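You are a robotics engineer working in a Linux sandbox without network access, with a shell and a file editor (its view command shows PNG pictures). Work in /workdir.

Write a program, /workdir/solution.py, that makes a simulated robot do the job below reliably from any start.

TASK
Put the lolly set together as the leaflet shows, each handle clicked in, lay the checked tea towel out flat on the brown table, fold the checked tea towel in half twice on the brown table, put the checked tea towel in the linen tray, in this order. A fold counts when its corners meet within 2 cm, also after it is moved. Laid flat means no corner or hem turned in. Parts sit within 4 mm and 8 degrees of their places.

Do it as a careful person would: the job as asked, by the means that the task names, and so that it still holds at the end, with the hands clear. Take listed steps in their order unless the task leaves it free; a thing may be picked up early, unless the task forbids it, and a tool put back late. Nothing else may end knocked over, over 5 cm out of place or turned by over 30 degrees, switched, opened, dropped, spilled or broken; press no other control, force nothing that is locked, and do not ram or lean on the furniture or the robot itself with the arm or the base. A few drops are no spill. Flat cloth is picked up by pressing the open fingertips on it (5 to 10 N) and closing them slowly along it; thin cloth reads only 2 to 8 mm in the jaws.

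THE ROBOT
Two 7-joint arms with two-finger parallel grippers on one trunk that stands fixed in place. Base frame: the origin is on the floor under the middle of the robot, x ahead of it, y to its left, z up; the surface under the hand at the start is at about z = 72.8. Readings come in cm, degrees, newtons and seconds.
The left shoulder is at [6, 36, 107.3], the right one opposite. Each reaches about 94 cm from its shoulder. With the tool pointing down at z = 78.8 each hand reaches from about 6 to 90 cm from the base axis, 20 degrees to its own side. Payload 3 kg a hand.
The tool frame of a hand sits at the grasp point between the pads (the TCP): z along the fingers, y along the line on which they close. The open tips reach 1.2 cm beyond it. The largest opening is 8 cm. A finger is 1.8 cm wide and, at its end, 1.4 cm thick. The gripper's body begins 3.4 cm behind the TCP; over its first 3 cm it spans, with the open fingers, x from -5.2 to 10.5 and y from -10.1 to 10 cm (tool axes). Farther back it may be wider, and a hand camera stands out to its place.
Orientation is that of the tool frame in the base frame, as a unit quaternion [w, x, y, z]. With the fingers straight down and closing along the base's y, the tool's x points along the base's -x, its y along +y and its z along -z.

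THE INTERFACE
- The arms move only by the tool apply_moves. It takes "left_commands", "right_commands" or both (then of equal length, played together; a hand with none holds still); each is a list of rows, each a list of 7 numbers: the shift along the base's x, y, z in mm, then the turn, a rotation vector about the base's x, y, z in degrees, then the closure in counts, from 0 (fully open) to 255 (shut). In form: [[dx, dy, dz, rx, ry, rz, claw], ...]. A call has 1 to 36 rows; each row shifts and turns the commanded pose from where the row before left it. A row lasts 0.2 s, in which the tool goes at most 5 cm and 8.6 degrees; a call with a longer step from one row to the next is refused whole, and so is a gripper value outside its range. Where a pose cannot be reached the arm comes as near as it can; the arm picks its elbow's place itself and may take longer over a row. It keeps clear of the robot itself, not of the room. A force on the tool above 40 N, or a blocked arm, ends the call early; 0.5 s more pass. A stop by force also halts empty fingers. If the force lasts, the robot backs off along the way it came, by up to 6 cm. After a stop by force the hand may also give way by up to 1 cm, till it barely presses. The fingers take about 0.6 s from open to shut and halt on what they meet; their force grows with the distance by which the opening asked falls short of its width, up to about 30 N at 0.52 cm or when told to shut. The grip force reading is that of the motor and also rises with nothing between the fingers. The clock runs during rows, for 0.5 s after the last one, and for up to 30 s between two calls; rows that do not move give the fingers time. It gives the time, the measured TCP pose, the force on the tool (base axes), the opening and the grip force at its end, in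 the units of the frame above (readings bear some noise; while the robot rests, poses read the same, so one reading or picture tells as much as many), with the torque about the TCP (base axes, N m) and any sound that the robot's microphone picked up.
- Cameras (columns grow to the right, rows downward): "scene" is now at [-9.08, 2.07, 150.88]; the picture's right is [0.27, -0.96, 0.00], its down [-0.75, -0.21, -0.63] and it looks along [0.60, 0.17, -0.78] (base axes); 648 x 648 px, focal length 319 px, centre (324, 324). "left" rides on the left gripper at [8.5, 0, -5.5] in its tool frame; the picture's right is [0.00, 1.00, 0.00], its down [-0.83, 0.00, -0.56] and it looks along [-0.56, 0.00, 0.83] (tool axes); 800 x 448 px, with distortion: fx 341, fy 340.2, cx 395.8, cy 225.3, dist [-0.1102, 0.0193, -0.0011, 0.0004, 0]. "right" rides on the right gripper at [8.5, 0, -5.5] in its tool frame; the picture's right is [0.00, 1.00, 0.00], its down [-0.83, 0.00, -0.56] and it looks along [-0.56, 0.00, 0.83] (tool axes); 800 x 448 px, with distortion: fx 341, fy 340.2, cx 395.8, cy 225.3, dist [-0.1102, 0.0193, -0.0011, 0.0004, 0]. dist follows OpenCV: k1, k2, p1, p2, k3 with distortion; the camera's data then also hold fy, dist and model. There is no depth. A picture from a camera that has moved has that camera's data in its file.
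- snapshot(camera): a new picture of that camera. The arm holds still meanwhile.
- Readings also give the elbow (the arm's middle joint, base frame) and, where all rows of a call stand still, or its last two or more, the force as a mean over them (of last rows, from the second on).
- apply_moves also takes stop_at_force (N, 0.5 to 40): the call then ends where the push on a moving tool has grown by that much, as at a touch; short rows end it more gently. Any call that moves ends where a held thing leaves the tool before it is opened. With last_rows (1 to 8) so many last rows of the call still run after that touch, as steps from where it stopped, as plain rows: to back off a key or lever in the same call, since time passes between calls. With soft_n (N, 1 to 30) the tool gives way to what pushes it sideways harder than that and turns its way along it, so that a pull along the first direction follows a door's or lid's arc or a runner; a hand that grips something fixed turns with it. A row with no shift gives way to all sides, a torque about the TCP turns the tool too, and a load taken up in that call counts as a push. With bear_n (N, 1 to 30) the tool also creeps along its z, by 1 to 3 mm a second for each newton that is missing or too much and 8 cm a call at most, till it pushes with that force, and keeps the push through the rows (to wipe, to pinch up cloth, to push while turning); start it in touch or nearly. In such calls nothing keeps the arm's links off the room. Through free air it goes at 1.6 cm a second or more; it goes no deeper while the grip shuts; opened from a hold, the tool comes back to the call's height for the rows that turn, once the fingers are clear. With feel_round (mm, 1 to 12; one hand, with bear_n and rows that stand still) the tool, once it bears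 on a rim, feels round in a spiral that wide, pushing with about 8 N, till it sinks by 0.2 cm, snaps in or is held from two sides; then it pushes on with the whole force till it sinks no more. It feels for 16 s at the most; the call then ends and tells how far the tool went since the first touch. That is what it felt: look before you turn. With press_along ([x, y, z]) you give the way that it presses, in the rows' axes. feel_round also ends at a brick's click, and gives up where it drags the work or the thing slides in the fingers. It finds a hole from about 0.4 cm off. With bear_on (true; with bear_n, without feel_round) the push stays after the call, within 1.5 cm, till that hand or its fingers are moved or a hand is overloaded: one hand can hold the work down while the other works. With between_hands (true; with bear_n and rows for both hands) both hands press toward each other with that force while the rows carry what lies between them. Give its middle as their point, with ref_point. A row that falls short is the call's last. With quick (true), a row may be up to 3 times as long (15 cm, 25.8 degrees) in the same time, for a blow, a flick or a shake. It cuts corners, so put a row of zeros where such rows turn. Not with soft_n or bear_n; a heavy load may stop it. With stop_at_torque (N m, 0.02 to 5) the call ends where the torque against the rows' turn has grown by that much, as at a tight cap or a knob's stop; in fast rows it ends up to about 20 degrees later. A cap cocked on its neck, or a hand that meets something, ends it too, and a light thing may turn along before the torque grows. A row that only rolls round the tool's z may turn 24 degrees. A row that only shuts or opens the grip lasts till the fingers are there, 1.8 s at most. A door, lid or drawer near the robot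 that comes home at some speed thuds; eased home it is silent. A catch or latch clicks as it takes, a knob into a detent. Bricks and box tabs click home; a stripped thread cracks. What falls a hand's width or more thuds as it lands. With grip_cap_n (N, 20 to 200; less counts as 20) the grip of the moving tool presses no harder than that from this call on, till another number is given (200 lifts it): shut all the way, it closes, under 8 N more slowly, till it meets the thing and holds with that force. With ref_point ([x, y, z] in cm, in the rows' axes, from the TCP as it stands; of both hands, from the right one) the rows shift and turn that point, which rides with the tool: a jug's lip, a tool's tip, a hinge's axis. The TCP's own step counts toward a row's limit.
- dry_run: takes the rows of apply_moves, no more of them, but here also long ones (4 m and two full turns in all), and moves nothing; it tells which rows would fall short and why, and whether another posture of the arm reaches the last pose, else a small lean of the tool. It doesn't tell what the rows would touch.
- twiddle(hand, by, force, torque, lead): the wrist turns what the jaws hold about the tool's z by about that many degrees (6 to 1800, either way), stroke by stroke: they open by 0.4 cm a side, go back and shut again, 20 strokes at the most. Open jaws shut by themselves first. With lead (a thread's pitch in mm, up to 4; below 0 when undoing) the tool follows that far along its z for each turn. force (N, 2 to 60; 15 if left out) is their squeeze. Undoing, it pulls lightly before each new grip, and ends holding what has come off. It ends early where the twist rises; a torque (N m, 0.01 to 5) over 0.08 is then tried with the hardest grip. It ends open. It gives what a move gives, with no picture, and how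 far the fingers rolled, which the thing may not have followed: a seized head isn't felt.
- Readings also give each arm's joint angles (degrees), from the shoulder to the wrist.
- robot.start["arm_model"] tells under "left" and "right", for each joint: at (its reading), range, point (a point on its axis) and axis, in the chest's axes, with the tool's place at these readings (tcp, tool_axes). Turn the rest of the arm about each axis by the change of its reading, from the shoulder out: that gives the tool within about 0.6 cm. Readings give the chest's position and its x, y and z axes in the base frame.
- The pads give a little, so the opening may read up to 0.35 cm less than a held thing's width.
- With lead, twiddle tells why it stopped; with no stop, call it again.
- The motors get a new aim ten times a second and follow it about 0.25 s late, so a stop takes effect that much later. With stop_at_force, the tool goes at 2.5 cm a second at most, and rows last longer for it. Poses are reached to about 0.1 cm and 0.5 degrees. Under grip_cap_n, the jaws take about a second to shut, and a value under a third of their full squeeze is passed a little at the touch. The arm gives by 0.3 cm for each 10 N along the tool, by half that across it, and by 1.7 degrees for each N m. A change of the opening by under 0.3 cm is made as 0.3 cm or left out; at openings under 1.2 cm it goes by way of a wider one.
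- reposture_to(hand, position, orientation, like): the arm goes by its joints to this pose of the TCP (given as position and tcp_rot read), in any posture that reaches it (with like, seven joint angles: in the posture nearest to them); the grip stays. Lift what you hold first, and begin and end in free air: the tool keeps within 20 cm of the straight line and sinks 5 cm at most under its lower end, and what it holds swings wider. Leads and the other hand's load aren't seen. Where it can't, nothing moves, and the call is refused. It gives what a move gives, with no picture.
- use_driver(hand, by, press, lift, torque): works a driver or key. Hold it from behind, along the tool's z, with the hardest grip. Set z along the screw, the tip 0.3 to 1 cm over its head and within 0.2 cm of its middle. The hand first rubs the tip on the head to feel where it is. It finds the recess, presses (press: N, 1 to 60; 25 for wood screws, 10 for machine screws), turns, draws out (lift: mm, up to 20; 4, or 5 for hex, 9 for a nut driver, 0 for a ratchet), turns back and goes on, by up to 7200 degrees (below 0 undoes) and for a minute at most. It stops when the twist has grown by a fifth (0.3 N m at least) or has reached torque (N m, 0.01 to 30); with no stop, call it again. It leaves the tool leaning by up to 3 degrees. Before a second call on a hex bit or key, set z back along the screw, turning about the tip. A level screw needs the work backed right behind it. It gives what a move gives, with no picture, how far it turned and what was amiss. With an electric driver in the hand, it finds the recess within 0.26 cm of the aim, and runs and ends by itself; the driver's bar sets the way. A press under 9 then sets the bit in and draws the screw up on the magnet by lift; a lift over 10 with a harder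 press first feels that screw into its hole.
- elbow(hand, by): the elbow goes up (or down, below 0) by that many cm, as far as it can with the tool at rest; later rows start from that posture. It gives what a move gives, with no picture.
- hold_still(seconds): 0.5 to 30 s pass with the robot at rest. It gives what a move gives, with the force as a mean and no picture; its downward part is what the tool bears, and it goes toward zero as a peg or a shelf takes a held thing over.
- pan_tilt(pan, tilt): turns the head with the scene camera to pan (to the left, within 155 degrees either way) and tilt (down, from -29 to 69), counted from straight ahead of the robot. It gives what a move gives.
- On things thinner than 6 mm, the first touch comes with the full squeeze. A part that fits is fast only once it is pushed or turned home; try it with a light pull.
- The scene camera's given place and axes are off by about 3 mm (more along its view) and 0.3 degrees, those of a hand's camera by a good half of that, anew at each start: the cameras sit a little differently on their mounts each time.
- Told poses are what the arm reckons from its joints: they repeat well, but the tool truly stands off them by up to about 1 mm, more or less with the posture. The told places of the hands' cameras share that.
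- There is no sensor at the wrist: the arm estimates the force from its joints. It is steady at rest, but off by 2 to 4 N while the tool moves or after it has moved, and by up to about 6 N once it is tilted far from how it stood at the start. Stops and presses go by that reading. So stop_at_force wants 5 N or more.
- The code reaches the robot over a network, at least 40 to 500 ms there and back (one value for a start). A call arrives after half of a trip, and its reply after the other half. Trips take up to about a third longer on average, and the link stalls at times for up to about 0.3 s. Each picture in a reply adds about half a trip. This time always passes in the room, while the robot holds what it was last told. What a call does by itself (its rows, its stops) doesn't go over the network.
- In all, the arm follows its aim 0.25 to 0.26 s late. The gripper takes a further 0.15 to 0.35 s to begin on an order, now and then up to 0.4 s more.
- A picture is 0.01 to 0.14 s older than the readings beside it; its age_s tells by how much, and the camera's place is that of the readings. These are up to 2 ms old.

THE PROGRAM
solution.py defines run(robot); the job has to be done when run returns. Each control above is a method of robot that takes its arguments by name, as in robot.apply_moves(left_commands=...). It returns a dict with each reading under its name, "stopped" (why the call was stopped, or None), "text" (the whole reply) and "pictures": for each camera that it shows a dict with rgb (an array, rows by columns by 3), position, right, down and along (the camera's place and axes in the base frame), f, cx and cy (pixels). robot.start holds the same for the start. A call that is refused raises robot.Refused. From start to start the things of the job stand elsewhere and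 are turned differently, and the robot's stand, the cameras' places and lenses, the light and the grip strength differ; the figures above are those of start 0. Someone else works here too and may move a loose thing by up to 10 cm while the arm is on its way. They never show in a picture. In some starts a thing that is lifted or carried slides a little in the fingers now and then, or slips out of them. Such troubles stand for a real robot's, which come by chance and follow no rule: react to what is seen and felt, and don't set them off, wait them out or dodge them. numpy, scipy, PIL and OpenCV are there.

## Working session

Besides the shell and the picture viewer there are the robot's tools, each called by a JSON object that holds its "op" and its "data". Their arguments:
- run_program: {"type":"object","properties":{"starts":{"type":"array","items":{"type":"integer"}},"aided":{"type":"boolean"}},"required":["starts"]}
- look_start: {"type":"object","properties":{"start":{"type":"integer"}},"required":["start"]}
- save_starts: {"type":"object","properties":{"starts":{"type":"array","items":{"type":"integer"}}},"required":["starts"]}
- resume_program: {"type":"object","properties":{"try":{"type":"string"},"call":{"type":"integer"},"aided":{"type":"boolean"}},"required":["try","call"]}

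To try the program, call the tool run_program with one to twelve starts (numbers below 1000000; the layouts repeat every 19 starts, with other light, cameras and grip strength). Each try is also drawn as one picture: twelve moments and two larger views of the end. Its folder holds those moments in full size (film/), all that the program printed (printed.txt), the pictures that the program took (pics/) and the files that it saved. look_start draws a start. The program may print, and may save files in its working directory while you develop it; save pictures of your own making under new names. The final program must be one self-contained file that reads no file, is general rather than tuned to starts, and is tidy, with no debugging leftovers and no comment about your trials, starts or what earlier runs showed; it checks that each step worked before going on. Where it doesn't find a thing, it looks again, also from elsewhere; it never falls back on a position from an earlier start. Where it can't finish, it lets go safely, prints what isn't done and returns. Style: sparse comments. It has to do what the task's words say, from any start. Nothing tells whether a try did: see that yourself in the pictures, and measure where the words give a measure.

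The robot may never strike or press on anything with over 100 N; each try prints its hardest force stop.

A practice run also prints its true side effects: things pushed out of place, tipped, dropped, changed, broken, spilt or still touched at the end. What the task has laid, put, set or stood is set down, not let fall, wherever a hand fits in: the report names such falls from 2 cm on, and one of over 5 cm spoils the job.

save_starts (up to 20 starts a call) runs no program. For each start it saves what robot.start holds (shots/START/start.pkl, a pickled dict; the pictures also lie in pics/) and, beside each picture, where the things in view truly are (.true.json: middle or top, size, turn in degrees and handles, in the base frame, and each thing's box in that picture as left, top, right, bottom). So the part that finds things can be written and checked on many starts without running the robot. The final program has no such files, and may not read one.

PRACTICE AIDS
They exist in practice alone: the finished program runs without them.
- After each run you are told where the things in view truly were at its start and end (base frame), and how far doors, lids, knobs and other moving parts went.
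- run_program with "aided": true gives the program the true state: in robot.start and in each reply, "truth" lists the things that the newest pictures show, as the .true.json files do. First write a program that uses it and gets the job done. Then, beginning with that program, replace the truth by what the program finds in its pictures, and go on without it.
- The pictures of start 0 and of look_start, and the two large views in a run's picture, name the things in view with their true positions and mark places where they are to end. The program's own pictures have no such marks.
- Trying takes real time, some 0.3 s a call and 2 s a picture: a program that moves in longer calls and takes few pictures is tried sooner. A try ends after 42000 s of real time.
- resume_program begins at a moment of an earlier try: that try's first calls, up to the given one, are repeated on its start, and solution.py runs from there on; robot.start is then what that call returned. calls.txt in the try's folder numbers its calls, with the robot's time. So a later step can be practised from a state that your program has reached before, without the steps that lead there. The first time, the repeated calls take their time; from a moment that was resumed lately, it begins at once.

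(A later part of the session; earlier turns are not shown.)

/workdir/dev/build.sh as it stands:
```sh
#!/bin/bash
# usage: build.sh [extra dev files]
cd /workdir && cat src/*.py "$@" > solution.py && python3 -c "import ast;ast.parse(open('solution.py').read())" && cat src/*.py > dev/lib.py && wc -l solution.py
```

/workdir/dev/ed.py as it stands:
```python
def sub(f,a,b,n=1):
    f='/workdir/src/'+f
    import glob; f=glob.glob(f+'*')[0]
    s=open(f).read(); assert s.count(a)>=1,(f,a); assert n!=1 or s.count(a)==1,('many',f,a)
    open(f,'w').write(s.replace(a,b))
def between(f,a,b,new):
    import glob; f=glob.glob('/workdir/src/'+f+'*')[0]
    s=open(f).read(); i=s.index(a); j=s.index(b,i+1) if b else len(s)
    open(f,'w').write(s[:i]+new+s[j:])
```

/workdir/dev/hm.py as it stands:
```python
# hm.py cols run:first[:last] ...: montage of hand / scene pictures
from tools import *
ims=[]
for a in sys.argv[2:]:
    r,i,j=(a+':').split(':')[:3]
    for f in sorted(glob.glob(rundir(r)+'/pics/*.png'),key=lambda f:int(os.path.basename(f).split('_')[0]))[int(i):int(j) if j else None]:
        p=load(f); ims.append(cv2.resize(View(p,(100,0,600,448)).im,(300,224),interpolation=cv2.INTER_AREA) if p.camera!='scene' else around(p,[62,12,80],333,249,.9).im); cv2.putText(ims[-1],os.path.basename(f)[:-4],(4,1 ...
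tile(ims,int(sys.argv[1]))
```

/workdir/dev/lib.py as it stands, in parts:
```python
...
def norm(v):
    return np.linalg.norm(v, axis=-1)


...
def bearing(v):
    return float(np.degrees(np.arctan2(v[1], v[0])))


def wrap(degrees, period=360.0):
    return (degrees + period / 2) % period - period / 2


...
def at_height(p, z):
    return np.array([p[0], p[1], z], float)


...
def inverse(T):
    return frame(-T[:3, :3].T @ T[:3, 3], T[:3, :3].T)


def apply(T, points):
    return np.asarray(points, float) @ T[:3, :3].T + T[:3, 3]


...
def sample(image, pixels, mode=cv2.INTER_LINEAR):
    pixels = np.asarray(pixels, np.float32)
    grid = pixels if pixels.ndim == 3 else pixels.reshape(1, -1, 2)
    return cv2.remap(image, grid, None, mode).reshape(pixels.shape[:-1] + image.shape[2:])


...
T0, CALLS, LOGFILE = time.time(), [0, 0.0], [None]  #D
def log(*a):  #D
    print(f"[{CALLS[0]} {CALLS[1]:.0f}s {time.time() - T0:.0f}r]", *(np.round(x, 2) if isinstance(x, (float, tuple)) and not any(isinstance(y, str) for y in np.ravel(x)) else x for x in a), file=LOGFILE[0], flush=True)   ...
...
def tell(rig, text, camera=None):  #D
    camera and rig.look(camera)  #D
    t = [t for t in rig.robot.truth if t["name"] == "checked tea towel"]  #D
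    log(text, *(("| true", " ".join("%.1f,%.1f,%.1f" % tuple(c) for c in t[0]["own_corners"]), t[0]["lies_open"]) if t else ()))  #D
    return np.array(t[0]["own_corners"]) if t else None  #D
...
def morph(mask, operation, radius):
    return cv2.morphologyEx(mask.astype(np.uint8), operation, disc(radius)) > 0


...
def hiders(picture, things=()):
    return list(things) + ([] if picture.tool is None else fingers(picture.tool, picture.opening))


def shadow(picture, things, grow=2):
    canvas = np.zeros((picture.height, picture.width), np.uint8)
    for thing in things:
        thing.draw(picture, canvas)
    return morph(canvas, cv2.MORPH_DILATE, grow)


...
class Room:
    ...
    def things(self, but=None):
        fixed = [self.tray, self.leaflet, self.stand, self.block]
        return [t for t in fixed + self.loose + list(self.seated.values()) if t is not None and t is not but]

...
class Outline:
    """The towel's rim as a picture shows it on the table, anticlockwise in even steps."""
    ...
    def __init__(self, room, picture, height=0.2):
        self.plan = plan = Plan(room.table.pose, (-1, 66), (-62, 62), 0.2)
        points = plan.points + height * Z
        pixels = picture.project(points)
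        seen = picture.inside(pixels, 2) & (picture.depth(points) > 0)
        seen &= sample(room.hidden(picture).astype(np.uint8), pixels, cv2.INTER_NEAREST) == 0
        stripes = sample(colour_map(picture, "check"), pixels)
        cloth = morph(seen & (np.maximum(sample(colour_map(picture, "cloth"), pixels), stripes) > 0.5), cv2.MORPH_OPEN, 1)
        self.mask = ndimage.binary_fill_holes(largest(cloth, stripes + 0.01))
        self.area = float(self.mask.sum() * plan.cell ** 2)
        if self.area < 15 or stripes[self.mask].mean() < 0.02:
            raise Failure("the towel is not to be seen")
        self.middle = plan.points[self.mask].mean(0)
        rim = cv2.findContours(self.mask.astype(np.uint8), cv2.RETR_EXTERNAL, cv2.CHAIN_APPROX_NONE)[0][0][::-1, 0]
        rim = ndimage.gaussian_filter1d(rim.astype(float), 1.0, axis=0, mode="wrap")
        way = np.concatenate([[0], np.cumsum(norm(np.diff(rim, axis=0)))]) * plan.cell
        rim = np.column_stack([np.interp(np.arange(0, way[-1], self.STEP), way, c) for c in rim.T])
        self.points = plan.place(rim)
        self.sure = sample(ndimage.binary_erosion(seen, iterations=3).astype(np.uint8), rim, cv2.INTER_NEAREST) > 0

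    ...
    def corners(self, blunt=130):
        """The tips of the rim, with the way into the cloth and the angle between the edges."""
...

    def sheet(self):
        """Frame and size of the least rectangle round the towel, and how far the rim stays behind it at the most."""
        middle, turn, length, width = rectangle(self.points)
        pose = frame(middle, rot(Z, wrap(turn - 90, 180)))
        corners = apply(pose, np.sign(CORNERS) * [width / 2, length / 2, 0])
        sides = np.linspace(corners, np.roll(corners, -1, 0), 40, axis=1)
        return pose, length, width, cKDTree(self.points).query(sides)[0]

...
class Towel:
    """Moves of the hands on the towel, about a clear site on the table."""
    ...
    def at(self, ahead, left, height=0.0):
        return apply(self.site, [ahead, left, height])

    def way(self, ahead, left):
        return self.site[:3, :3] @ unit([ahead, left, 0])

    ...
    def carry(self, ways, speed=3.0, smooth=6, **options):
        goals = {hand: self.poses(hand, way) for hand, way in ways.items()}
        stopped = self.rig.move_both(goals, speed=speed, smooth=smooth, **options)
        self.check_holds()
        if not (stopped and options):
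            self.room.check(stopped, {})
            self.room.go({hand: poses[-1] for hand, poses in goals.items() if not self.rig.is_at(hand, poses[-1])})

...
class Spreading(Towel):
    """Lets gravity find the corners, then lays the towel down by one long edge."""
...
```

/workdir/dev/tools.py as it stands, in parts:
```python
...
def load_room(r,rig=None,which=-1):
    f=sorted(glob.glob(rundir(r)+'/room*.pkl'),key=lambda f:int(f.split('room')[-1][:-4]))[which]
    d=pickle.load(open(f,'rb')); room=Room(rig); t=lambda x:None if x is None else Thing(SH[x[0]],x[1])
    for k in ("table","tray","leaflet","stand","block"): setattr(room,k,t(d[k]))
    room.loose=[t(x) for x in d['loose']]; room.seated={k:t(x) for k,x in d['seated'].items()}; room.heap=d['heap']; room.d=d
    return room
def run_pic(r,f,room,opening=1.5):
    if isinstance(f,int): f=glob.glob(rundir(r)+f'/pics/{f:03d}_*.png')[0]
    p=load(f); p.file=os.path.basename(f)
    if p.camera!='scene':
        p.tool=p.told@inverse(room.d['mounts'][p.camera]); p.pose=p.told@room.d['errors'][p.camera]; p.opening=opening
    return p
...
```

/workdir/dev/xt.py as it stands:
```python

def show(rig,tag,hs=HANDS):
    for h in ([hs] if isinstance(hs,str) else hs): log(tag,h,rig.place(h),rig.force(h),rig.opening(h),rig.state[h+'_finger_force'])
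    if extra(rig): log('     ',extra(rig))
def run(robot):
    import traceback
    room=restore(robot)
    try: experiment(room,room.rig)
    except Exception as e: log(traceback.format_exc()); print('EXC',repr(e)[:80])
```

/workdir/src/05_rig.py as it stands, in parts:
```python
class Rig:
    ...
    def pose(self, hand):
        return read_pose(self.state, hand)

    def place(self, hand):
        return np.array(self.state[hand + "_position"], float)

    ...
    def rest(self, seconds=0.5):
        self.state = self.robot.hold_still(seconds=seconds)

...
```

```bash
cd /workdir/dev; grep -vE "^ +|Trace|elbow|corner \[" ../runs/031_start13/log.txt | cut -c1-250 | head -32; python3 hm.py 5 031_start13:3:33
```

```text
[3 610s 739r] site [59.95 10.83 73.14] 2.14
[5 612s 741r] SHEET 0.28 33.5 20.5 corners [3.68 5.77 6.8  4.83] hems [2.87 5.04 5.44 3.12] at [7.2 7.8 0. ] 45 | true 57.0,12.7,73.1 64.1,4.4,74.1 75.3,28.1,73.1 60.7,28.8,73.2 0.26
[13 634s 797r] pinch left [63.68  6.21 73.14] 8.0 touch 0.31 lean 0 0.36
[16 643s 836r] hang 49.5 [ 58.04  -1.23 138.8 ] | true 51.0,-8.9,121.7 58.3,0.3,139.5 47.7,-9.6,96.5 61.8,-10.4,87.6 0.1
[26 676s 964r] pinch right [60.12 -5.98 73.14] 6.2 touch -0.02 lean 0 0.26
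[34 696s 1024r] hang 54.8 [ 55.44  19.92 139.43] | true 50.5,18.2,91.9 55.2,27.0,80.5 61.2,21.4,108.5 56.1,20.1,138.3 0.12
[44 727s 1100r] pinch left [55.69 22.93 73.14] 7.2 touch -0.14 lean 0 0.23
[51 746s 1149r] hang 60.0 [ 57.82  -1.06 139.18] | true 54.6,2.4,107.9 58.2,-1.3,138.1 58.6,-5.4,91.3 52.9,-7.7,80.1 0.13
[60 778s 1218r] pinch right [53.98 -5.87 73.14] 6.6 touch -0.04 lean 0 0.21
[64 792s 1254r] flaps [  9.61 -12.22]96 | true 65.3,23.1,74.2 43.5,33.3,77.2 71.2,-1.0,73.2 48.5,-13.9,77.1 0.49
[74 822s 1326r] pinch right [69.26 -0.48 73.14] 6.6 touch 0.01 lean 0 0.21
[78 832s 1354r] sheet [ 1.8 -0.5 -0.2] [-1.1  3.  -0.2] | true 43.8,5.2,92.2 39.7,32.3,110.2 45.1,-14.8,110.8 36.6,-13.0,80.5 0.17
[84 848s 1383r] SHEET 0.46 57.4 26.5 corners [19.62 13.22  0.57  1.25] hems [17.07 11.75  1.2  17.27] at [10.89 -5.83  0.  ] 32 | true 60.6,7.6,73.1 73.2,35.6,73.1 79.1,-10.3,73.8 47.2,-14.9,75.4 0.43
[92 867s 1406r] pinch left [72.34 34.28 73.14] 4.8 touch -0.14 lean 0 0.31
[95 876s 1436r] hang 60.0 [ 57.87  -1.05 139.17] | true 56.4,0.1,111.8 58.1,-0.5,138.3 60.4,-7.8,93.3 50.2,-7.3,83.9 0.12
[104 905s 1516r] pinch right [47.35  1.35 73.14] 5.8 touch -0.03 lean 0 0.26
[108 920s 1566r] flaps [  5.43 -10.8 ]90 [ 4.02 11.65]101 [-17.62  21.67]126 | true 62.8,22.5,73.6 43.5,34.0,77.5 66.6,0.1,73.6 49.4,-16.1,79.3 0.5
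[118 944s 1635r] pinch right [64.86  0.22 73.14] 6.4 touch 0.0 lean 0 0.18
[122 953s 1668r] sheet [ 3.  -3.1  1.1] [-2.8  3.9  0.2] | true 43.8,5.6,98.4 40.1,32.7,110.6 45.2,-14.8,110.6 40.0,-13.0,79.8 0.17
[128 970s 1707r] SHEET 0.48 47.7 33.4 corners [ 1.96  0.73  0.68 25.68] hems [ 2.26  0.77 23.13 22.78] at [2.18 1.84 0.  ] 1 | true 65.3,7.7,73.1 74.2,36.1,73.2 80.5,-9.9,73.5 46.6,-12.0,74.0 0.46
[136 993s 1757r] pinch left [72.77 35.18 73.14] 4.4 touch -0.13 lean 0 0.36
[139 1002s 1787r] hang 60.0 [ 57.92  -1.07 139.12] | true 58.6,1.7,113.3 58.3,-0.4,137.9 56.8,-12.1,96.5 49.4,-3.6,85.4 0.12
[148 1031s 1869r] pinch right [45.69  7.89 73.14] 6.4 touch -0.01 lean 0 0.21
[152 1046s 1921r] flaps [ 8.14 -9.76]85 [ 4.24 15.55]105 | true 62.8,26.5,73.5 43.5,34.2,77.2 69.0,1.2,73.7 48.6,-15.0,78.9 0.51
[162 1073s 1996r] pinch right [67.27  1.46 73.14] 6.0 touch 0.0 lean 0 0.23
[166 1083s 2031r] sheet [ 2.  -3.4  1.6] [-1.2  4.5  1.7] | true 44.6,6.8,98.1 40.2,32.8,110.3 45.2,-14.7,110.8 38.7,-11.4,79.1 0.18
[172 1100s 2068r] SHEET 0.49 54.8 29.3 corners [21.46 13.17  0.22  0.42] hems [18.19 11.56  1.59 18.79] at [11.79 -4.89  0.  ] 37 | true 67.4,8.5,73.1 74.2,35.9,73.2 79.3,-10.1,73.8 45.0,-9.5,73.9 0.46
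[181 1124s 2101r] pinch left [46.72 -8.65 73.14] 6.2 touch -0.13 lean 0 0.21
[184 1132s 2130r] hang 55.1 [ 58.06  -1.38 138.77] | true 47.7,-6.5,92.4 63.0,1.0,81.5 60.0,0.3,109.7 57.7,-0.8,139.1 0.11
[194 1160s 2221r] pinch right [67.46  6.83 73.14] 8.0 touch 0.01 lean 0 0.44
[199 1178s 2296r] flaps [ 5.64 13.73]93 | true 55.4,-7.8,73.1 46.2,-12.0,77.6 64.3,24.6,73.2 43.3,33.8,79.2 0.39
[210 1211s 2427r] pinch left [62.5  23.57 73.14] 6.6 touch -0.13 lean 0 0.23
```

View /workdir/dev/a.png

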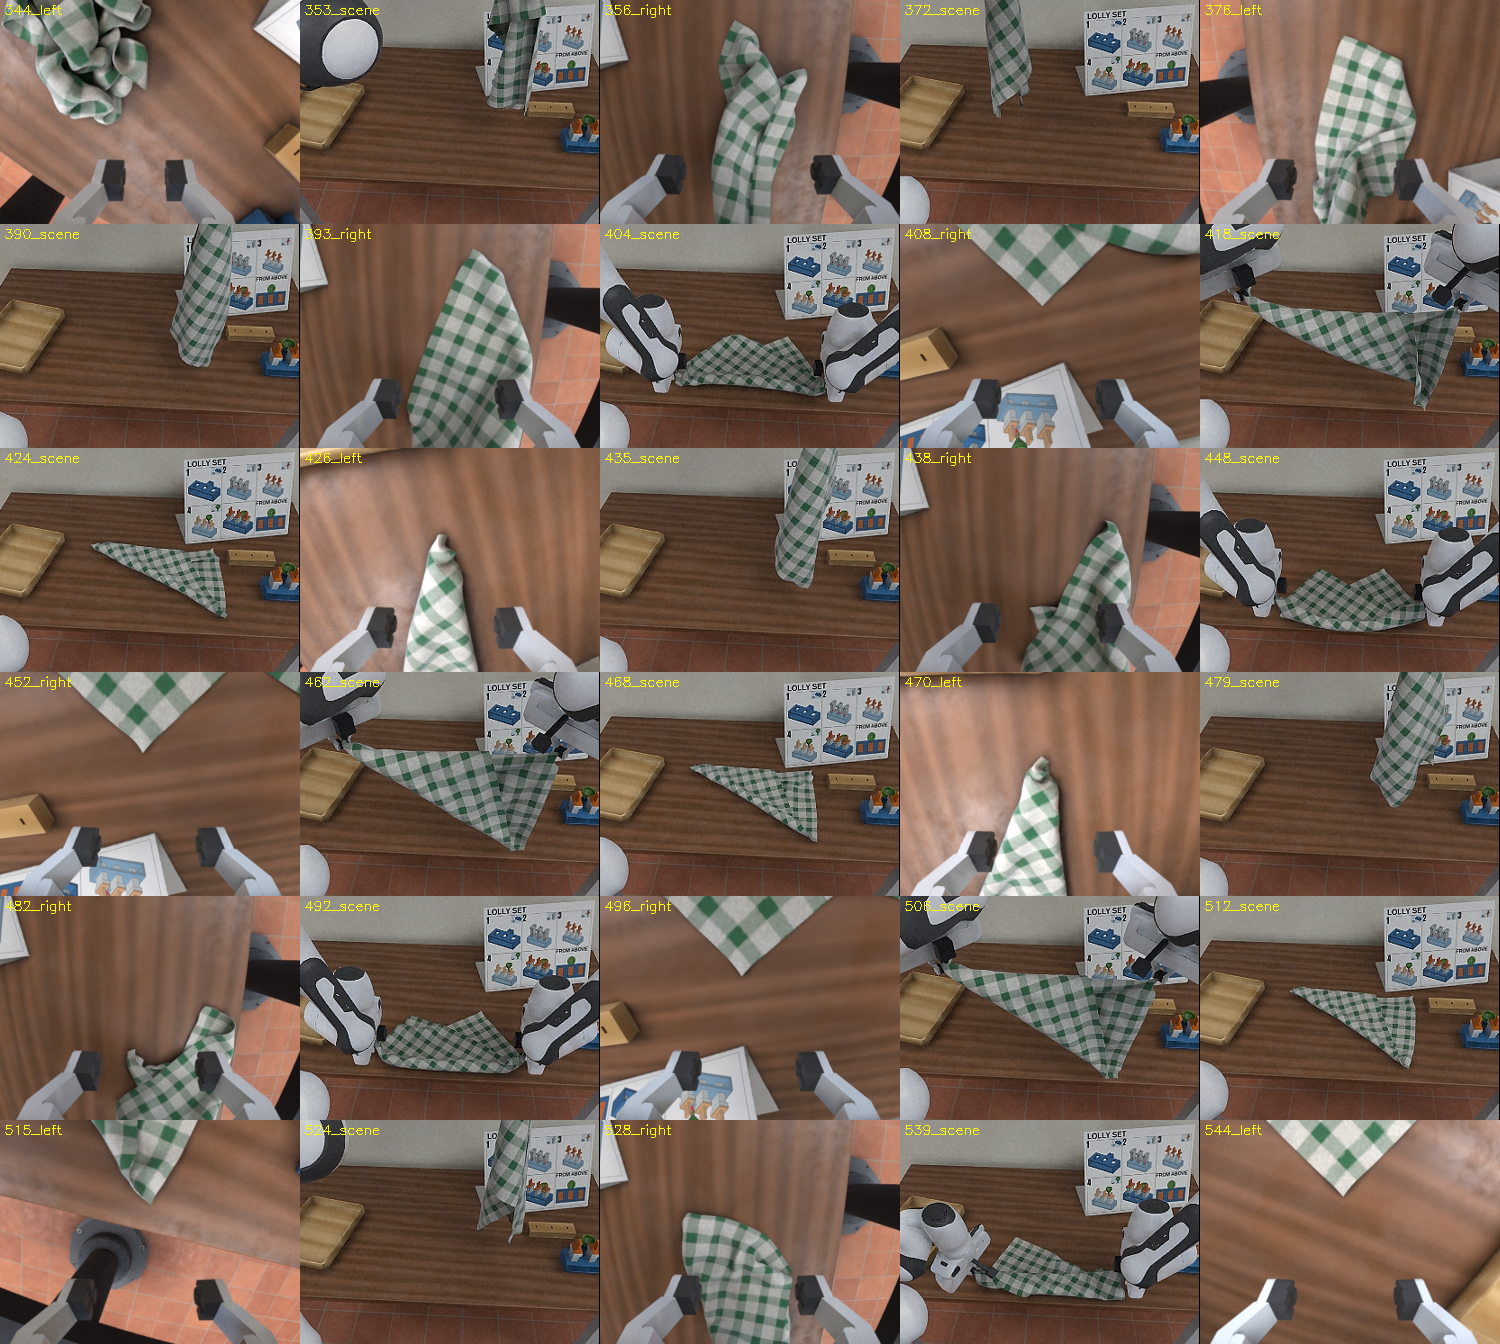

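```bash
cd /workdir/dev; cat > e.py <<'EOF'
from ed import *
sub('30','''        self.middle = plan.points''','''        self.shade = np.log(sample(picture.rgb[..., 0], pixels) + 8.0, dtype=np.float32)
        self.middle = plan.points''')
sub('30','''    def sheet(self)''','''    def weave(self, spot, radius):
        """The direction of the stripes round a spot, as a bearing between -45 and 45."""
        near = (norm(self.plan.points - spot) < radius) & morph(self.mask, cv2.MORPH_ERODE, 4)
        rows, columns = (ndimage.gaussian_filter(self.shade, 1.3, order)[near] for order in ((1, 0), (0, 1)))
        slopes = columns + 1j * rows
        return wrap(np.degrees(np.angle((slopes ** 4 / (np.abs(slopes) ** 2 + 1e-9)).sum())) / 4 + bearing(self.plan.origin[:3, 0]), 90)

    def sheet(self)''')
EOF
python3 e.py; ./build.sh; cat > v.py <<'EOF'
from tools import *
r='031_start13'; room=load_room(r); room.hidden=lambda p:shadow(p,hiders(p,room.things(room.tray)),3)
S=Towel(room)
for n in (404,448,492,539):
    o=Outline(room,run_pic(r,n,room))
    print(n,'mid %.0f'%o.weave(S.at(-7,0),6),[(np.round(apply(inverse(S.site),c.tip)[:2]).tolist(),round(c.angle),round(wrap(bearing(c.inward)-45,90)),round(o.weave(c.tip,7))) for c in o.corners(150)])
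EOF
python3 v.py; sed -n 383,392p ../runs/031_start13/calls.txt | tr '\n' ';'
cat > x8.py <<'EOF'
def experiment(room,rig):
    S=Spreading(room); h='left'; inward=S.way(0,-1); S.held[h]=180.0*(rig.pose(h)[:3,0]@inward>0)
    foot=S.at(-3,-12)
    S.carry({h:[(at_height(rig.place(h),room.z+36),inward),(foot+64*Z,inward)]}); log(rig.pose(h)[:3])
    for k in range(16):
        tell(rig,f'{CALLS[1]}','scene'); k>9 and rig.rest(0.5)
EOF
./build.sh /tmp/ctx.py dev/xt.py dev/x8.py
```

```text
2112 solution.py
383 857.9 s apply_moves;384 860.7 s apply_moves;385 862.1 s apply_moves;386 866.2 s apply_moves;387 867.2 s apply_moves;388 874.8 s apply_moves;389 876.4 s hold_still;390 876.5 s snapshot;391 883.4 s apply_moves;392 887.6 s apply_moves;2146 solution.pyTraceback (most recent call last):
  File "/workdir/dev/v.py", line 3, in <module>
    S=Towel(room)
  File "/workdir/dev/lib.py", line 1873, in __init__
    self.site = room.towel_site()[0]
                ~~~~~~~~~~~~~~~^^
  File "/workdir/dev/lib.py", line 1195, in towel_site
    reach = np.max([norm(apply(self.table.pose, corners[:, k]) - self.rig.arms[h].shoulder) for k, h in enumerate(HANDS)], 0)
                                                                 ^^^^^^^^^^^^^
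AttributeError: 'NoneType' object has no attribute 'arms'
```

{"op": "resume_program", "data": {"try": "runs/031_start13", "call": 387, "aided": true}}

```text
start 13: the program ran to its end; ended at 887 s after 26 calls; force stops 0; side effects: du towel is still touched; picture: runs/032_start13/film.png
truly, at the start (base frame, cm): lolly stand middle [63.2, -24.7, 75.1], turned -84.0 degrees; filling funnel middle [46.2, -9.8, 75.7], turned -95.0 degrees; lolly mould middle [55.9, -9.8, 76.6], turned -90.0 degrees; lolly mould middle [51.9, -18.6, 76.6], turned -96.0 degrees; lolly mould middle [50.9, -37.4, 76.6], turned -78.0 degrees; lolly handle middle [54.1, 0.1, 74.6], turned 65.0 degrees; lolly handle middle [62.6, -42.0, 74.6], turned 114.0 degrees; lolly handle middle [68.7, -7.9, 74.6], turned 146.0 degrees; checked tea towel middle [65.1, 17.1, 75.1], its own corners [[56.9, 12.7, 73.1], [64.3, 4.2, 74.3], [75.3, 28.1, 73.1], [60.7, 28.8, 73.2]], 25% lying open; brown table top [74.2, 15.3, 73.0], turned -84.0 degrees; tray top [60.6, 60.0, 73.6], turned -95.0 degrees; drying block middle [75.0, -23.3, 74.5], turned -84.0 degrees; lolly set leaflet middle [95.6, -16.6, 86.2], turned -72.0 degrees
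truly, at the end (base frame, cm): lolly stand middle [62.9, -34.7, 75.1], turned -84.0 degrees; filling funnel middle [66.6, -34.2, 77.3], turned -95.0 degrees; lolly mould middle [62.0, -40.4, 77.4], turned -84.0 degrees; lolly mould middle [60.6, -29.2, 77.4], turned -84.0 degrees; lolly mould middle [61.3, -34.8, 77.4], turned -84.0 degrees; lolly handle middle [60.6, -29.2, 80.3], turned 96.0 degrees; lolly handle middle [62.0, -40.4, 80.3], turned 96.0 degrees; lolly handle middle [61.3, -34.8, 80.3], turned 96.0 degrees; checked tea towel middle [57.2, -3.6, 112.3], its own corners [[56.5, 0.3, 111.8], [58.1, -0.5, 138.3], [60.0, -7.4, 93.2], [50.8, -6.9, 84.0]], 12% lying open; brown table top [74.2, 15.3, 73.0], turned -84.0 degrees; tray top [60.6, 60.0, 73.6], turned -95.0 degrees
```

```bash
cd /workdir/dev; cut -c1-200 ../runs/032*/log.txt
```

```text
[4 877s 605r] [[ -0.05   0.94   0.34  57.86]
 [  0.96   0.14  -0.25  -1.06]
 [ -0.28   0.31  -0.91 139.15]]
[5 877s 606r] 876.7 | true 56.5,0.3,111.9 58.1,-0.5,138.3 59.4,-7.9,93.3 50.3,-7.0,84.1 0.12
[6 877s 607r] 876.7 | true 56.5,0.7,111.9 58.1,-0.5,138.3 59.7,-7.2,93.2 50.9,-6.9,84.0 0.12
[7 877s 608r] 876.7 | true 56.5,0.6,111.8 58.1,-0.5,138.3 60.1,-6.7,93.2 51.6,-6.7,83.9 0.12
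[8 877s 609r] 876.7 | true 56.5,0.4,111.8 58.1,-0.5,138.3 60.4,-6.9,93.2 51.6,-6.5,83.9 0.12
[9 877s 610r] 876.7 | true 56.4,0.2,111.8 58.1,-0.5,138.3 60.4,-7.4,93.2 51.4,-6.6,83.9 0.12
[10 877s 611r] 876.7 | true 56.4,0.1,111.8 58.1,-0.5,138.3 60.1,-7.8,93.3 50.9,-6.8,84.0 0.12
[11 877s 612r] 876.7 | true 56.5,0.2,111.8 58.1,-0.5,138.3 59.6,-7.7,93.2 50.5,-6.9,84.1 0.12
[12 877s 613r] 876.7 | true 56.5,0.3,111.8 58.1,-0.5,138.3 59.4,-7.5,93.2 50.3,-7.0,84.1 0.12
[13 877s 614r] 876.7 | true 56.6,0.5,111.8 58.1,-0.5,138.3 59.6,-7.2,93.2 50.5,-6.9,84.1 0.12
[14 877s 615r] 876.7 | true 56.5,0.5,111.8 58.1,-0.5,138.3 60.0,-7.1,93.2 50.8,-6.8,84.0 0.12
[15 877s 616r] 876.7 | true 56.4,0.4,111.8 58.1,-0.5,138.3 60.3,-7.1,93.2 51.2,-6.7,84.0 0.12
[17 880s 620r] 880.3 | true 56.5,0.4,111.8 58.1,-0.5,138.3 59.9,-7.3,93.2 50.4,-6.8,84.1 0.12
[19 882s 623r] 881.6 | true 56.5,0.3,111.8 58.1,-0.5,138.3 60.1,-7.3,93.2 51.3,-6.8,84.0 0.12
[21 883s 627r] 883.0 | true 56.5,0.3,111.8 58.1,-0.5,138.3 59.8,-7.5,93.2 50.7,-6.7,84.0 0.12
[23 884s 631r] 884.4 | true 56.5,0.3,111.8 58.1,-0.5,138.3 60.1,-7.3,93.2 51.0,-6.9,84.0 0.12
[25 886s 634r] 885.7 | true 56.5,0.3,111.8 58.1,-0.5,138.3 59.8,-7.4,93.2 51.0,-6.7,84.0 0.12
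```

```bash
cd /workdir; ls; ls dev src runs | head -150; wc -l src/*.py
```

```text
dev
pics
runs
shots
solution.py
src
start0
dev:
a.png
b.png
build.sh
col.pkl
ctx.py
e.py
ed.py
fake.py
hm.py
lay.pkl
lib.py
m1.py
m10.py
m11.py
m12.py
m13.py
m2.py
m3.py
m4.py
m5.py
m6.py
m7.py
m8.py
m9.py
mont.py
tools.py
v.py
w1.py
w2.py
w3.py
w4.py
x1.py
x2.py
x3.py
x4.py
x5.py
x6.py
x7.py
x8.py
xt.py

runs:
002_start1
003_start5
004_start5
005_start5
006_start3
007_start9
008_start5
009_start5
010_start5
011_start5
012_start0
012_start1
012_start2
012_start3
012_start4
012_start5
012_start6
012_start7
012_start8
012_start9
013_start1
013_start3
014_start0
014_start1
014_start10
014_start11
014_start16
014_start17
014_start2
014_start4
014_start6
014_start7
014_start8
014_start9
015_start12
015_start13
015_start14
015_start15
015_start18
015_start3
015_start5
016_start0
016_start1
016_start14
017_start5
018_start5
019_start5
020_start5
021_start5
022_start5
023_start5
024_start0
024_start10
024_start2
025_start1
025_start10
025_start12
025_start13
025_start14
025_start16
025_start18
025_start3
025_start4
025_start5
025_start7
025_start9
026_start10
027_start0
027_start2
027_start6
027_start8
028_start0
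028_start1
028_start10
028_start11
028_start12
028_start13
028_start14
028_start15
028_start3
028_start4
028_start5
028_start8
029_start4
029_start8
030_start0
030_start1
030_start10
030_start11
030_start12
030_start13
030_start14
030_start15
030_start16
030_start3
030_start5
031_start13
032_start13

src:
00_core.py
01_dev.py
05_rig.py
10_vision.py
12_models.py
14_fit.py
16_world.py
   269 src/00_core.py
    32 src/01_dev.py
   137 src/05_rig.py
   169 src/10_vision.py
    75 src/12_models.py
    90 src/14_fit.py
   206 src/16_world.py
   288 src/18_room.py
    85 src/20_grasps.py
   438 src/22_lolly.py
    76 src/30_cloth.py
   227 src/32_towel.py
    13 src/90_run.py
     7 src/95_dev.py
  2112 total
```

```bash
cd /workdir; cat src/30_cloth.py src/32_towel.py
```

```text
# ---------------------------------------------------------------- seeing the towel

class Corner:
    def __init__(self, tip, inward, angle):
        self.tip, self.inward, self.angle = tip, inward, angle


class Outline:
    """The towel's rim as a picture shows it on the table, anticlockwise in even steps."""

    STEP = 0.25

    def __init__(self, room, picture, height=0.2):
        self.plan = plan = Plan(room.table.pose, (-1, 66), (-62, 62), 0.2)
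        points = plan.points + height * Z
        pixels = picture.project(points)
        seen = picture.inside(pixels, 2) & (picture.depth(points) > 0)
        seen &= sample(room.hidden(picture).astype(np.uint8), pixels, cv2.INTER_NEAREST) == 0
        stripes = sample(colour_map(picture, "check"), pixels)
        cloth = morph(seen & (np.maximum(sample(colour_map(picture, "cloth"), pixels), stripes) > 0.5), cv2.MORPH_OPEN, 1)
        self.mask = ndimage.binary_fill_holes(largest(cloth, stripes + 0.01))
        self.area = float(self.mask.sum() * plan.cell ** 2)
        if self.area < 15 or stripes[self.mask].mean() < 0.02:
            raise Failure("the towel is not to be seen")
        self.shade = np.log(sample(picture.rgb[..., 0], pixels) + 8.0, dtype=np.float32)
        self.middle = plan.points[self.mask].mean(0)
        rim = cv2.findContours(self.mask.astype(np.uint8), cv2.RETR_EXTERNAL, cv2.CHAIN_APPROX_NONE)[0][0][::-1, 0]
        rim = ndimage.gaussian_filter1d(rim.astype(float), 1.0, axis=0, mode="wrap")
        way = np.concatenate([[0], np.cumsum(norm(np.diff(rim, axis=0)))]) * plan.cell
        rim = np.column_stack([np.interp(np.arange(0, way[-1], self.STEP), way, c) for c in rim.T])
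        self.points = plan.place(rim)
        self.sure = sample(ndimage.binary_erosion(seen, iterations=3).astype(np.uint8), rim, cv2.INTER_NEAREST) > 0

    def covers(self, points):
        return sample(self.mask.astype(np.uint8), self.plan.cells(points), cv2.INTER_NEAREST) > 0

    def corners(self, blunt=130):
        """The tips of the rim, with the way into the cloth and the angle between the edges."""
        reach = int(5 / self.STEP)
        ahead, behind = (unit(sum(np.roll(self.points, -side * k, 0) - self.points for k in range(2, reach, 2)))
                         for side in (1, -1))
        angles = np.degrees(np.arctan2(np.cross(ahead, behind)[:, 2], (ahead * behind).sum(1))) % 360
        tips = (angles == ndimage.minimum_filter1d(angles, reach, mode="wrap")) & (angles < blunt)
        tips &= ndimage.minimum_filter1d(self.sure, reach + 1, mode="wrap")
        return [Corner(self.points[k], rot(Z, angles[k] / 2) @ ahead[k], angles[k]) for k in np.flatnonzero(tips)]

    def weave(self, spot, radius):
        """The direction of the stripes round a spot, as a bearing between -45 and 45."""
        near = (norm(self.plan.points - spot) < radius) & morph(self.mask, cv2.MORPH_ERODE, 4)
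        rows, columns = (ndimage.gaussian_filter(self.shade, 1.3, order)[near] for order in ((1, 0), (0, 1)))
        slopes = columns + 1j * rows
        return wrap(np.degrees(np.angle((slopes ** 4 / (np.abs(slopes) ** 2 + 1e-9)).sum())) / 4 + bearing(self.plan.origin[:3, 0]), 90)

    def sheet(self):
        """Frame and size of the least rectangle round the towel, and how far the rim stays behind it at the most."""
        middle, turn, length, width = rectangle(self.points)
        pose = frame(middle, rot(Z, wrap(turn - 90, 180)))
        corners = apply(pose, np.sign(CORNERS) * [width / 2, length / 2, 0])
        sides = np.linspace(corners, np.roll(corners, -1, 0), 40, axis=1)
        return pose, length, width, cKDTree(self.points).query(sides)[0]

    def corner_like(self, tip, inward, within):
        """The corner that best matches the expected one."""
        near = [c for c in self.corners(150) if norm(c.tip - tip) < within and angle_between(c.inward, inward) < 75]
        if not near:
            raise Failure("a corner of the towel is not where it should be")
        return min(near, key=lambda c: (c.tip - tip) @ inward + 0.5 * norm(c.tip - tip) + max(c.angle - 95, 0) / 15)

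    def span(self, corner, depth):
        """Middle and width of the cloth across a corner, as far in as fingers at that depth reach."""
        across, steps = np.cross(Z, corner.inward), np.arange(-4, 4.01, 0.2)
        lines = corner.tip + np.linspace(0, depth + 0.9, 8)[:, None, None] * corner.inward + steps[:, None] * across
        covered = np.append(steps[self.covers(lines).any(0)], 0.0)
        return corner.tip + depth * corner.inward + across * (covered.min() + covered.max()) / 2, np.ptp(covered)


# ---------------------------------------------------------------- handling the towel

class Towel:
    """Moves of the hands on the towel, about a clear site on the table."""

    def __init__(self, room):
        self.room, self.rig = room, room.rig
        self.site = room.towel_site()[0]
        self.held = {}

    def at(self, ahead, left, height=0.0):
        return apply(self.site, [ahead, left, height])

    def way(self, ahead, left):
        return self.site[:3, :3] @ unit([ahead, left, 0])

    def overview(self):
        self.room.park()
        self.rig.turn_head(bearing(self.at(9, 0)), 50)
        picture = self.rig.look("scene")
        self.room.heap = find_heap(picture, self.room.table)
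        return Outline(self.room, picture)

    def close_view(self, hand, target, yaw, distance=24):
        pictures = self.room.look_at(hand, target + 0.2 * distance * heading(yaw), distance, [yaw], lean=-18)
        if not pictures:
            raise Failure(f"the {hand} camera cannot be brought over the towel")
        return Outline(self.room, pictures[0])

    def pinch_plan(self, hand, spot, ridge, width):
        """Cost, pose and joints for fingers that stand on the table on both sides of a spot."""
        room, rig, options = self.room, self.rig, []
        for turn, lean in itertools.product((0, 180), (0, 12, -12, 24, -24, 35, -35)):
            tool = backed(down(spot, bearing(ridge) + turn, lean), TIP)
            options.append((abs(lean) / 40, shifted(tool, (room.z - fingers(tool, width)[0].lowest) * Z)))
        joints, slack = rig.arms[hand].solve([tool for _, tool in options])
        slack = np.minimum(slack, rig.arms[hand].solve([shifted(tool, 6 * Z) for _, tool in options], joints)[1])
        points, best = room.obstacles(), (np.inf, None, None)
        for (cost, tool), q, spare in zip(options, joints, slack):
            cost += max(20 - spare, 0) / 20 + max(80 - rig.arms[hand].roll_room(q), 0) / 50 if spare > 4 else np.inf
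            if cost < best[0]:
                free = min(clearance(hand_parts(tool, width), points), room.arm_room(hand, q, points),
                           room.room_between({hand: q, OTHER[hand]: rig.joints(OTHER[hand])}) - 1)
                best = min(best, (cost + tightness(free, 1.0), tool, q), key=lambda plan: plan[0])
        return best

    def pinch(self, hand, spot, ridge, width):
        room, rig = self.room, self.rig
        _, tool, joints = self.pinch_plan(hand, spot, ridge, width)
        if tool is None:
            raise Failure(f"the {hand} hand cannot get at the towel")
        rig.asked[hand] = width
        room.travel({hand: shifted(tool, 5 * Z)}, {hand: joints})
        rig.move(hand, shifted(tool, 0.8 * Z), speed=0.5, settle=0, stop_at_force=7)
        rig.probe(hand, shifted(tool, -0.6 * Z), 0.16, 6)
        touched = rig.place(hand)[2] - tool[2, 3]  #D
        rows = [rig.row(hand)] * 2
        for rig.asked[hand] in np.linspace(width, 0, int(width / 0.5) + 2):
            rows.append(rig.row(hand))
        if rig.send({hand: rows + rows[-1:] * 2}, bear_n=5, press_along=[0, 0, -1]):
            log("   SPIKE", rig.state["stopped"][:80], len(rows))  #D
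            rig.grip(hand, 0.0)
        rig.move(hand, shifted(rig.pose(hand), 0.8 * Z))
        log("pinch", hand, spot, round(width, 1), "touch", round(touched, 2), "lean", round(angle_between(tool[:3, 2], -Z)), rig.opening(hand))  #D
        self.held[hand] = 180.0 * (tool[:3, 0] @ ridge > 0)
        self.check_holds()

    def take_corner(self, hand, tip, inward, within=5.0):
        for depth in (1.6, 2.0, 2.6):
            _, tool, _ = self.pinch_plan(hand, tip + depth * inward, inward, 6.0)
            outline = self.close_view(hand, tip, bearing(inward if tool is None else -tool[:3, 0]), 18 + within)
            corner = outline.corner_like(tip, inward, within)
            tell(self.rig, f"corner {corner.tip} {bearing(corner.inward):.0f} angle {corner.angle:.0f} expected {tip}")  #D
            spot, width = outline.span(corner, depth)
            try:
                self.pinch(hand, spot, corner.inward, min(width + 1.2, OPEN))
                return corner
            except Failure:
                tip, inward = corner.tip, corner.inward
                self.room.go({hand: self.room.raised(self.rig.pose(hand), 7)})
        raise Failure(f"the {hand} hand gets no hold of the towel")

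    def check_holds(self):
        lost = [hand for hand in self.held if self.rig.opening(hand) < 0.06]
        for hand in lost:
            del self.held[hand]
        if lost:
            raise Failure(f"the towel is not in the {lost[0]} hand")

    def poses(self, hand, way):
        """Tool poses for points of the fingertips, each given with the way that the pinched ridge is to point."""
        joints, poses = self.rig.joints(hand), []
        for point, ridge in way:
            pose, joints = self.room.ease(hand, down(point, bearing(ridge) + self.held[hand]), joints)
            poses.append(pose)
        return poses

    def carry(self, ways, speed=3.0, smooth=6, **options):
        goals = {hand: self.poses(hand, way) for hand, way in ways.items()}
        stopped = self.rig.move_both(goals, speed=speed, smooth=smooth, **options)
        self.check_holds()
        if not (stopped and options):
            self.room.check(stopped, {})
            self.room.go({hand: poses[-1] for hand, poses in goals.items() if not self.rig.is_at(hand, poses[-1])})

    def release(self, hands, width=6.0):
        self.rig.grip(hands, width, wait=3)
        for hand in list(hands):
            self.held.pop(hand, None)
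        self.room.go({hand: shifted(backed(self.rig.pose(hand), 2), 4 * Z) for hand in hands}, speed=1.5)


class Spreading(Towel):
    """Lets gravity find the corners, then lays the towel down by one long edge."""

    def spread(self):
        for relays in itertools.count():
            outline = self.overview()
            pose, length, width, dents = outline.sheet()
            tell(self.rig, f"SHEET {outline.area / 1750:.2f} {length:.1f} {width:.1f} corners {dents[:, 0]} hems {dents[:, 4:-4].max(1)} at {apply(inverse(self.site), pose[:3, 3])} {gap(pose, self.site)[1]:.0f}")  #D
            if min(length - LONG, width - SHORT) > -1.5 and dents.max() < 1.8 and outline.area > 0.93 * LONG * SHORT:
                return pose
            if relays == 4:
                raise Failure("the towel does not come to lie flat")
            edge = self.near_edge(outline)
            if edge:
                for hand, corner in zip(HANDS, edge):
                    self.take_corner(hand, corner.tip, corner.inward)
                self.lay_down(-1)
            else:
                self.unfold(outline)

    def near_edge(self, outline):
        """The left and the right corner of a long edge that lies toward the robot, or None."""
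        for left, right in itertools.permutations(outline.corners(118), 2):
            across = left.tip - right.tip
            ahead = unit(np.cross(across, Z))
            if (-6 < norm(across) - LONG < 2 and angle_between(across, self.way(0, 1)) < 35
                    and angle_between(left.inward, ahead - unit(across)) < 25 and angle_between(right.inward, ahead + unit(across)) < 25):
                return left, right
        return None

    def unfold(self, outline):
        hand = self.take_any(outline)
        for _ in range(5):
            length = self.take_lowest(hand)
            hand = OTHER[hand]
            if length > DIAGONAL - 6:
                flaps = self.show_flaps()
                if flaps:
                    hand = min(flaps, key=lambda h: abs(flaps[h].angle - 90) / 20
                               + self.pinch_plan(h, flaps[h].tip, flaps[h].inward, 6.0)[0])
                    self.release([hand])
                    self.take_corner(hand, flaps[hand].tip, flaps[hand].inward)
                    return self.lay_down(1)
        raise Failure("the towel does not come open")

    def take_any(self, outline):
        plans = [(self.pinch_plan(hand, c.tip + 2 * c.inward, c.inward, OPEN)[0] + abs(c.angle - 80) / 60, hand, c)
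                 for c in outline.corners(150) for hand in HANDS]
        _, hand, corner = min(plans, key=lambda plan: plan[0])
        self.take_corner(hand, corner.tip, corner.inward, 7.0)
        return hand

    def take_lowest(self, hand):
        """Hangs the towel from one hand, trails its lowest corner on the table and takes that with the other.

        Returns how long the towel hung down.
        """
        other, side = OTHER[hand], SIDE[hand]
        inward = self.way(0, -side)
        if other in self.held:
            self.carry({h: [(self.at(-3, 16 * SIDE[h], 30 if h == hand else 12), self.way(0, -SIDE[h]))] for h in HANDS})
            self.release([other])
        self.room.park([other])
        feet = [self.at(-3, side * left) for left in range(-12, 12, 2)]
        foot = next((f for f in feet if norm((f - self.rig.arms[hand].shoulder)[:2]) < 76), feet[-1])
        self.carry({hand: [(at_height(self.rig.place(hand), self.room.z + 36), inward), (foot + (DIAGONAL + 3) * Z, inward)]})
        self.rig.rest(1.0)
        length = self.hanging_length(hand)
        tell(self.rig, f"hang {length:.1f} {self.rig.place(hand)}")  #D
        self.carry({hand: [(foot + (length + 1) * Z, inward), (foot - 10 * inward + (length - 7) * Z, inward),
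                           (foot - 36 * inward + max(length - 30, 12) * Z, inward)]}, speed=2.2)
        self.take_corner(other, foot - 3 * inward, -inward, 14.0)
        return length

    def hanging_length(self, hand):
        picture, top = self.rig.look("scene"), self.rig.place(hand)
        try:
            rim = Outline(self.room, picture).points
        except Failure:
            return DIAGONAL / 2
        heights = picture.on_plane(picture.project(rim), top, unit(at_height(top - picture.eye, 0)))[:, 2]
        return float(np.clip(top[2] - TIP - heights.min(), DIAGONAL / 2, DIAGONAL - 1))

    def show_flaps(self):
        """With the towel held by a diagonal, trails the free corners on the table; returns the one nearer to each hand."""
        def both(*stops):
            return {h: [(self.at(ahead, SIDE[h] * half, height), self.way(0, -SIDE[h])) for ahead, half, height in stops]
                    for h in HANDS}

        self.carry(both((0, 18, 28), (12, 22, 36)))
        self.carry(both((12, 27, 34)), stop_at_force=9)
        self.carry(both((6, 26.5, 28), (-14, 26.5, 9), (-14, 24, 4)), speed=2.0)
        outline, flaps = Outline(self.room, self.rig.look("scene")), {}
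        tell(self.rig, "flaps " + " ".join(f"{apply(inverse(self.site), c.tip)[:2]}{c.angle:.0f}" for c in outline.corners()))  #D
        for corner in outline.corners(118):
            ahead, left, _ = apply(inverse(self.site), corner.tip)
            if ahead > 3 and 4 < abs(left) < 17 and corner.angle > 70 and angle_between(corner.inward, self.way(-1, 0)) < 50:
                flaps["left" if left > 0 else "right"] = corner
        return flaps

    def lay_down(self, toward):
        """Lays the towel, held by a long edge, down toward the far (1) or the near (-1) side of the site."""
        def both(*stops):
            return {h: [(self.at(toward * ahead, SIDE[h] * half, height), self.way(-toward, -SIDE[h]))
                        for ahead, half, height in stops] for h in HANDS}

        half = LONG / 2 - 1.6
        self.carry(both((0, half - 3, 26), (-17, half - 2, SHORT + 4)))
        self.carry(both((-18, half, SHORT + 2)), stop_at_force=9)
        self.rig.rest(1.0)
        tell(self.rig, f"sheet {self.rig.force('left')} {self.rig.force('right')}", "scene")  #D
        self.carry(both((-11, half, SHORT - 4), (11, half, 5), (SHORT / 2 - 1.2, half, 0.6)), speed=2.0, smooth=4)
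        self.release(HANDS)
```

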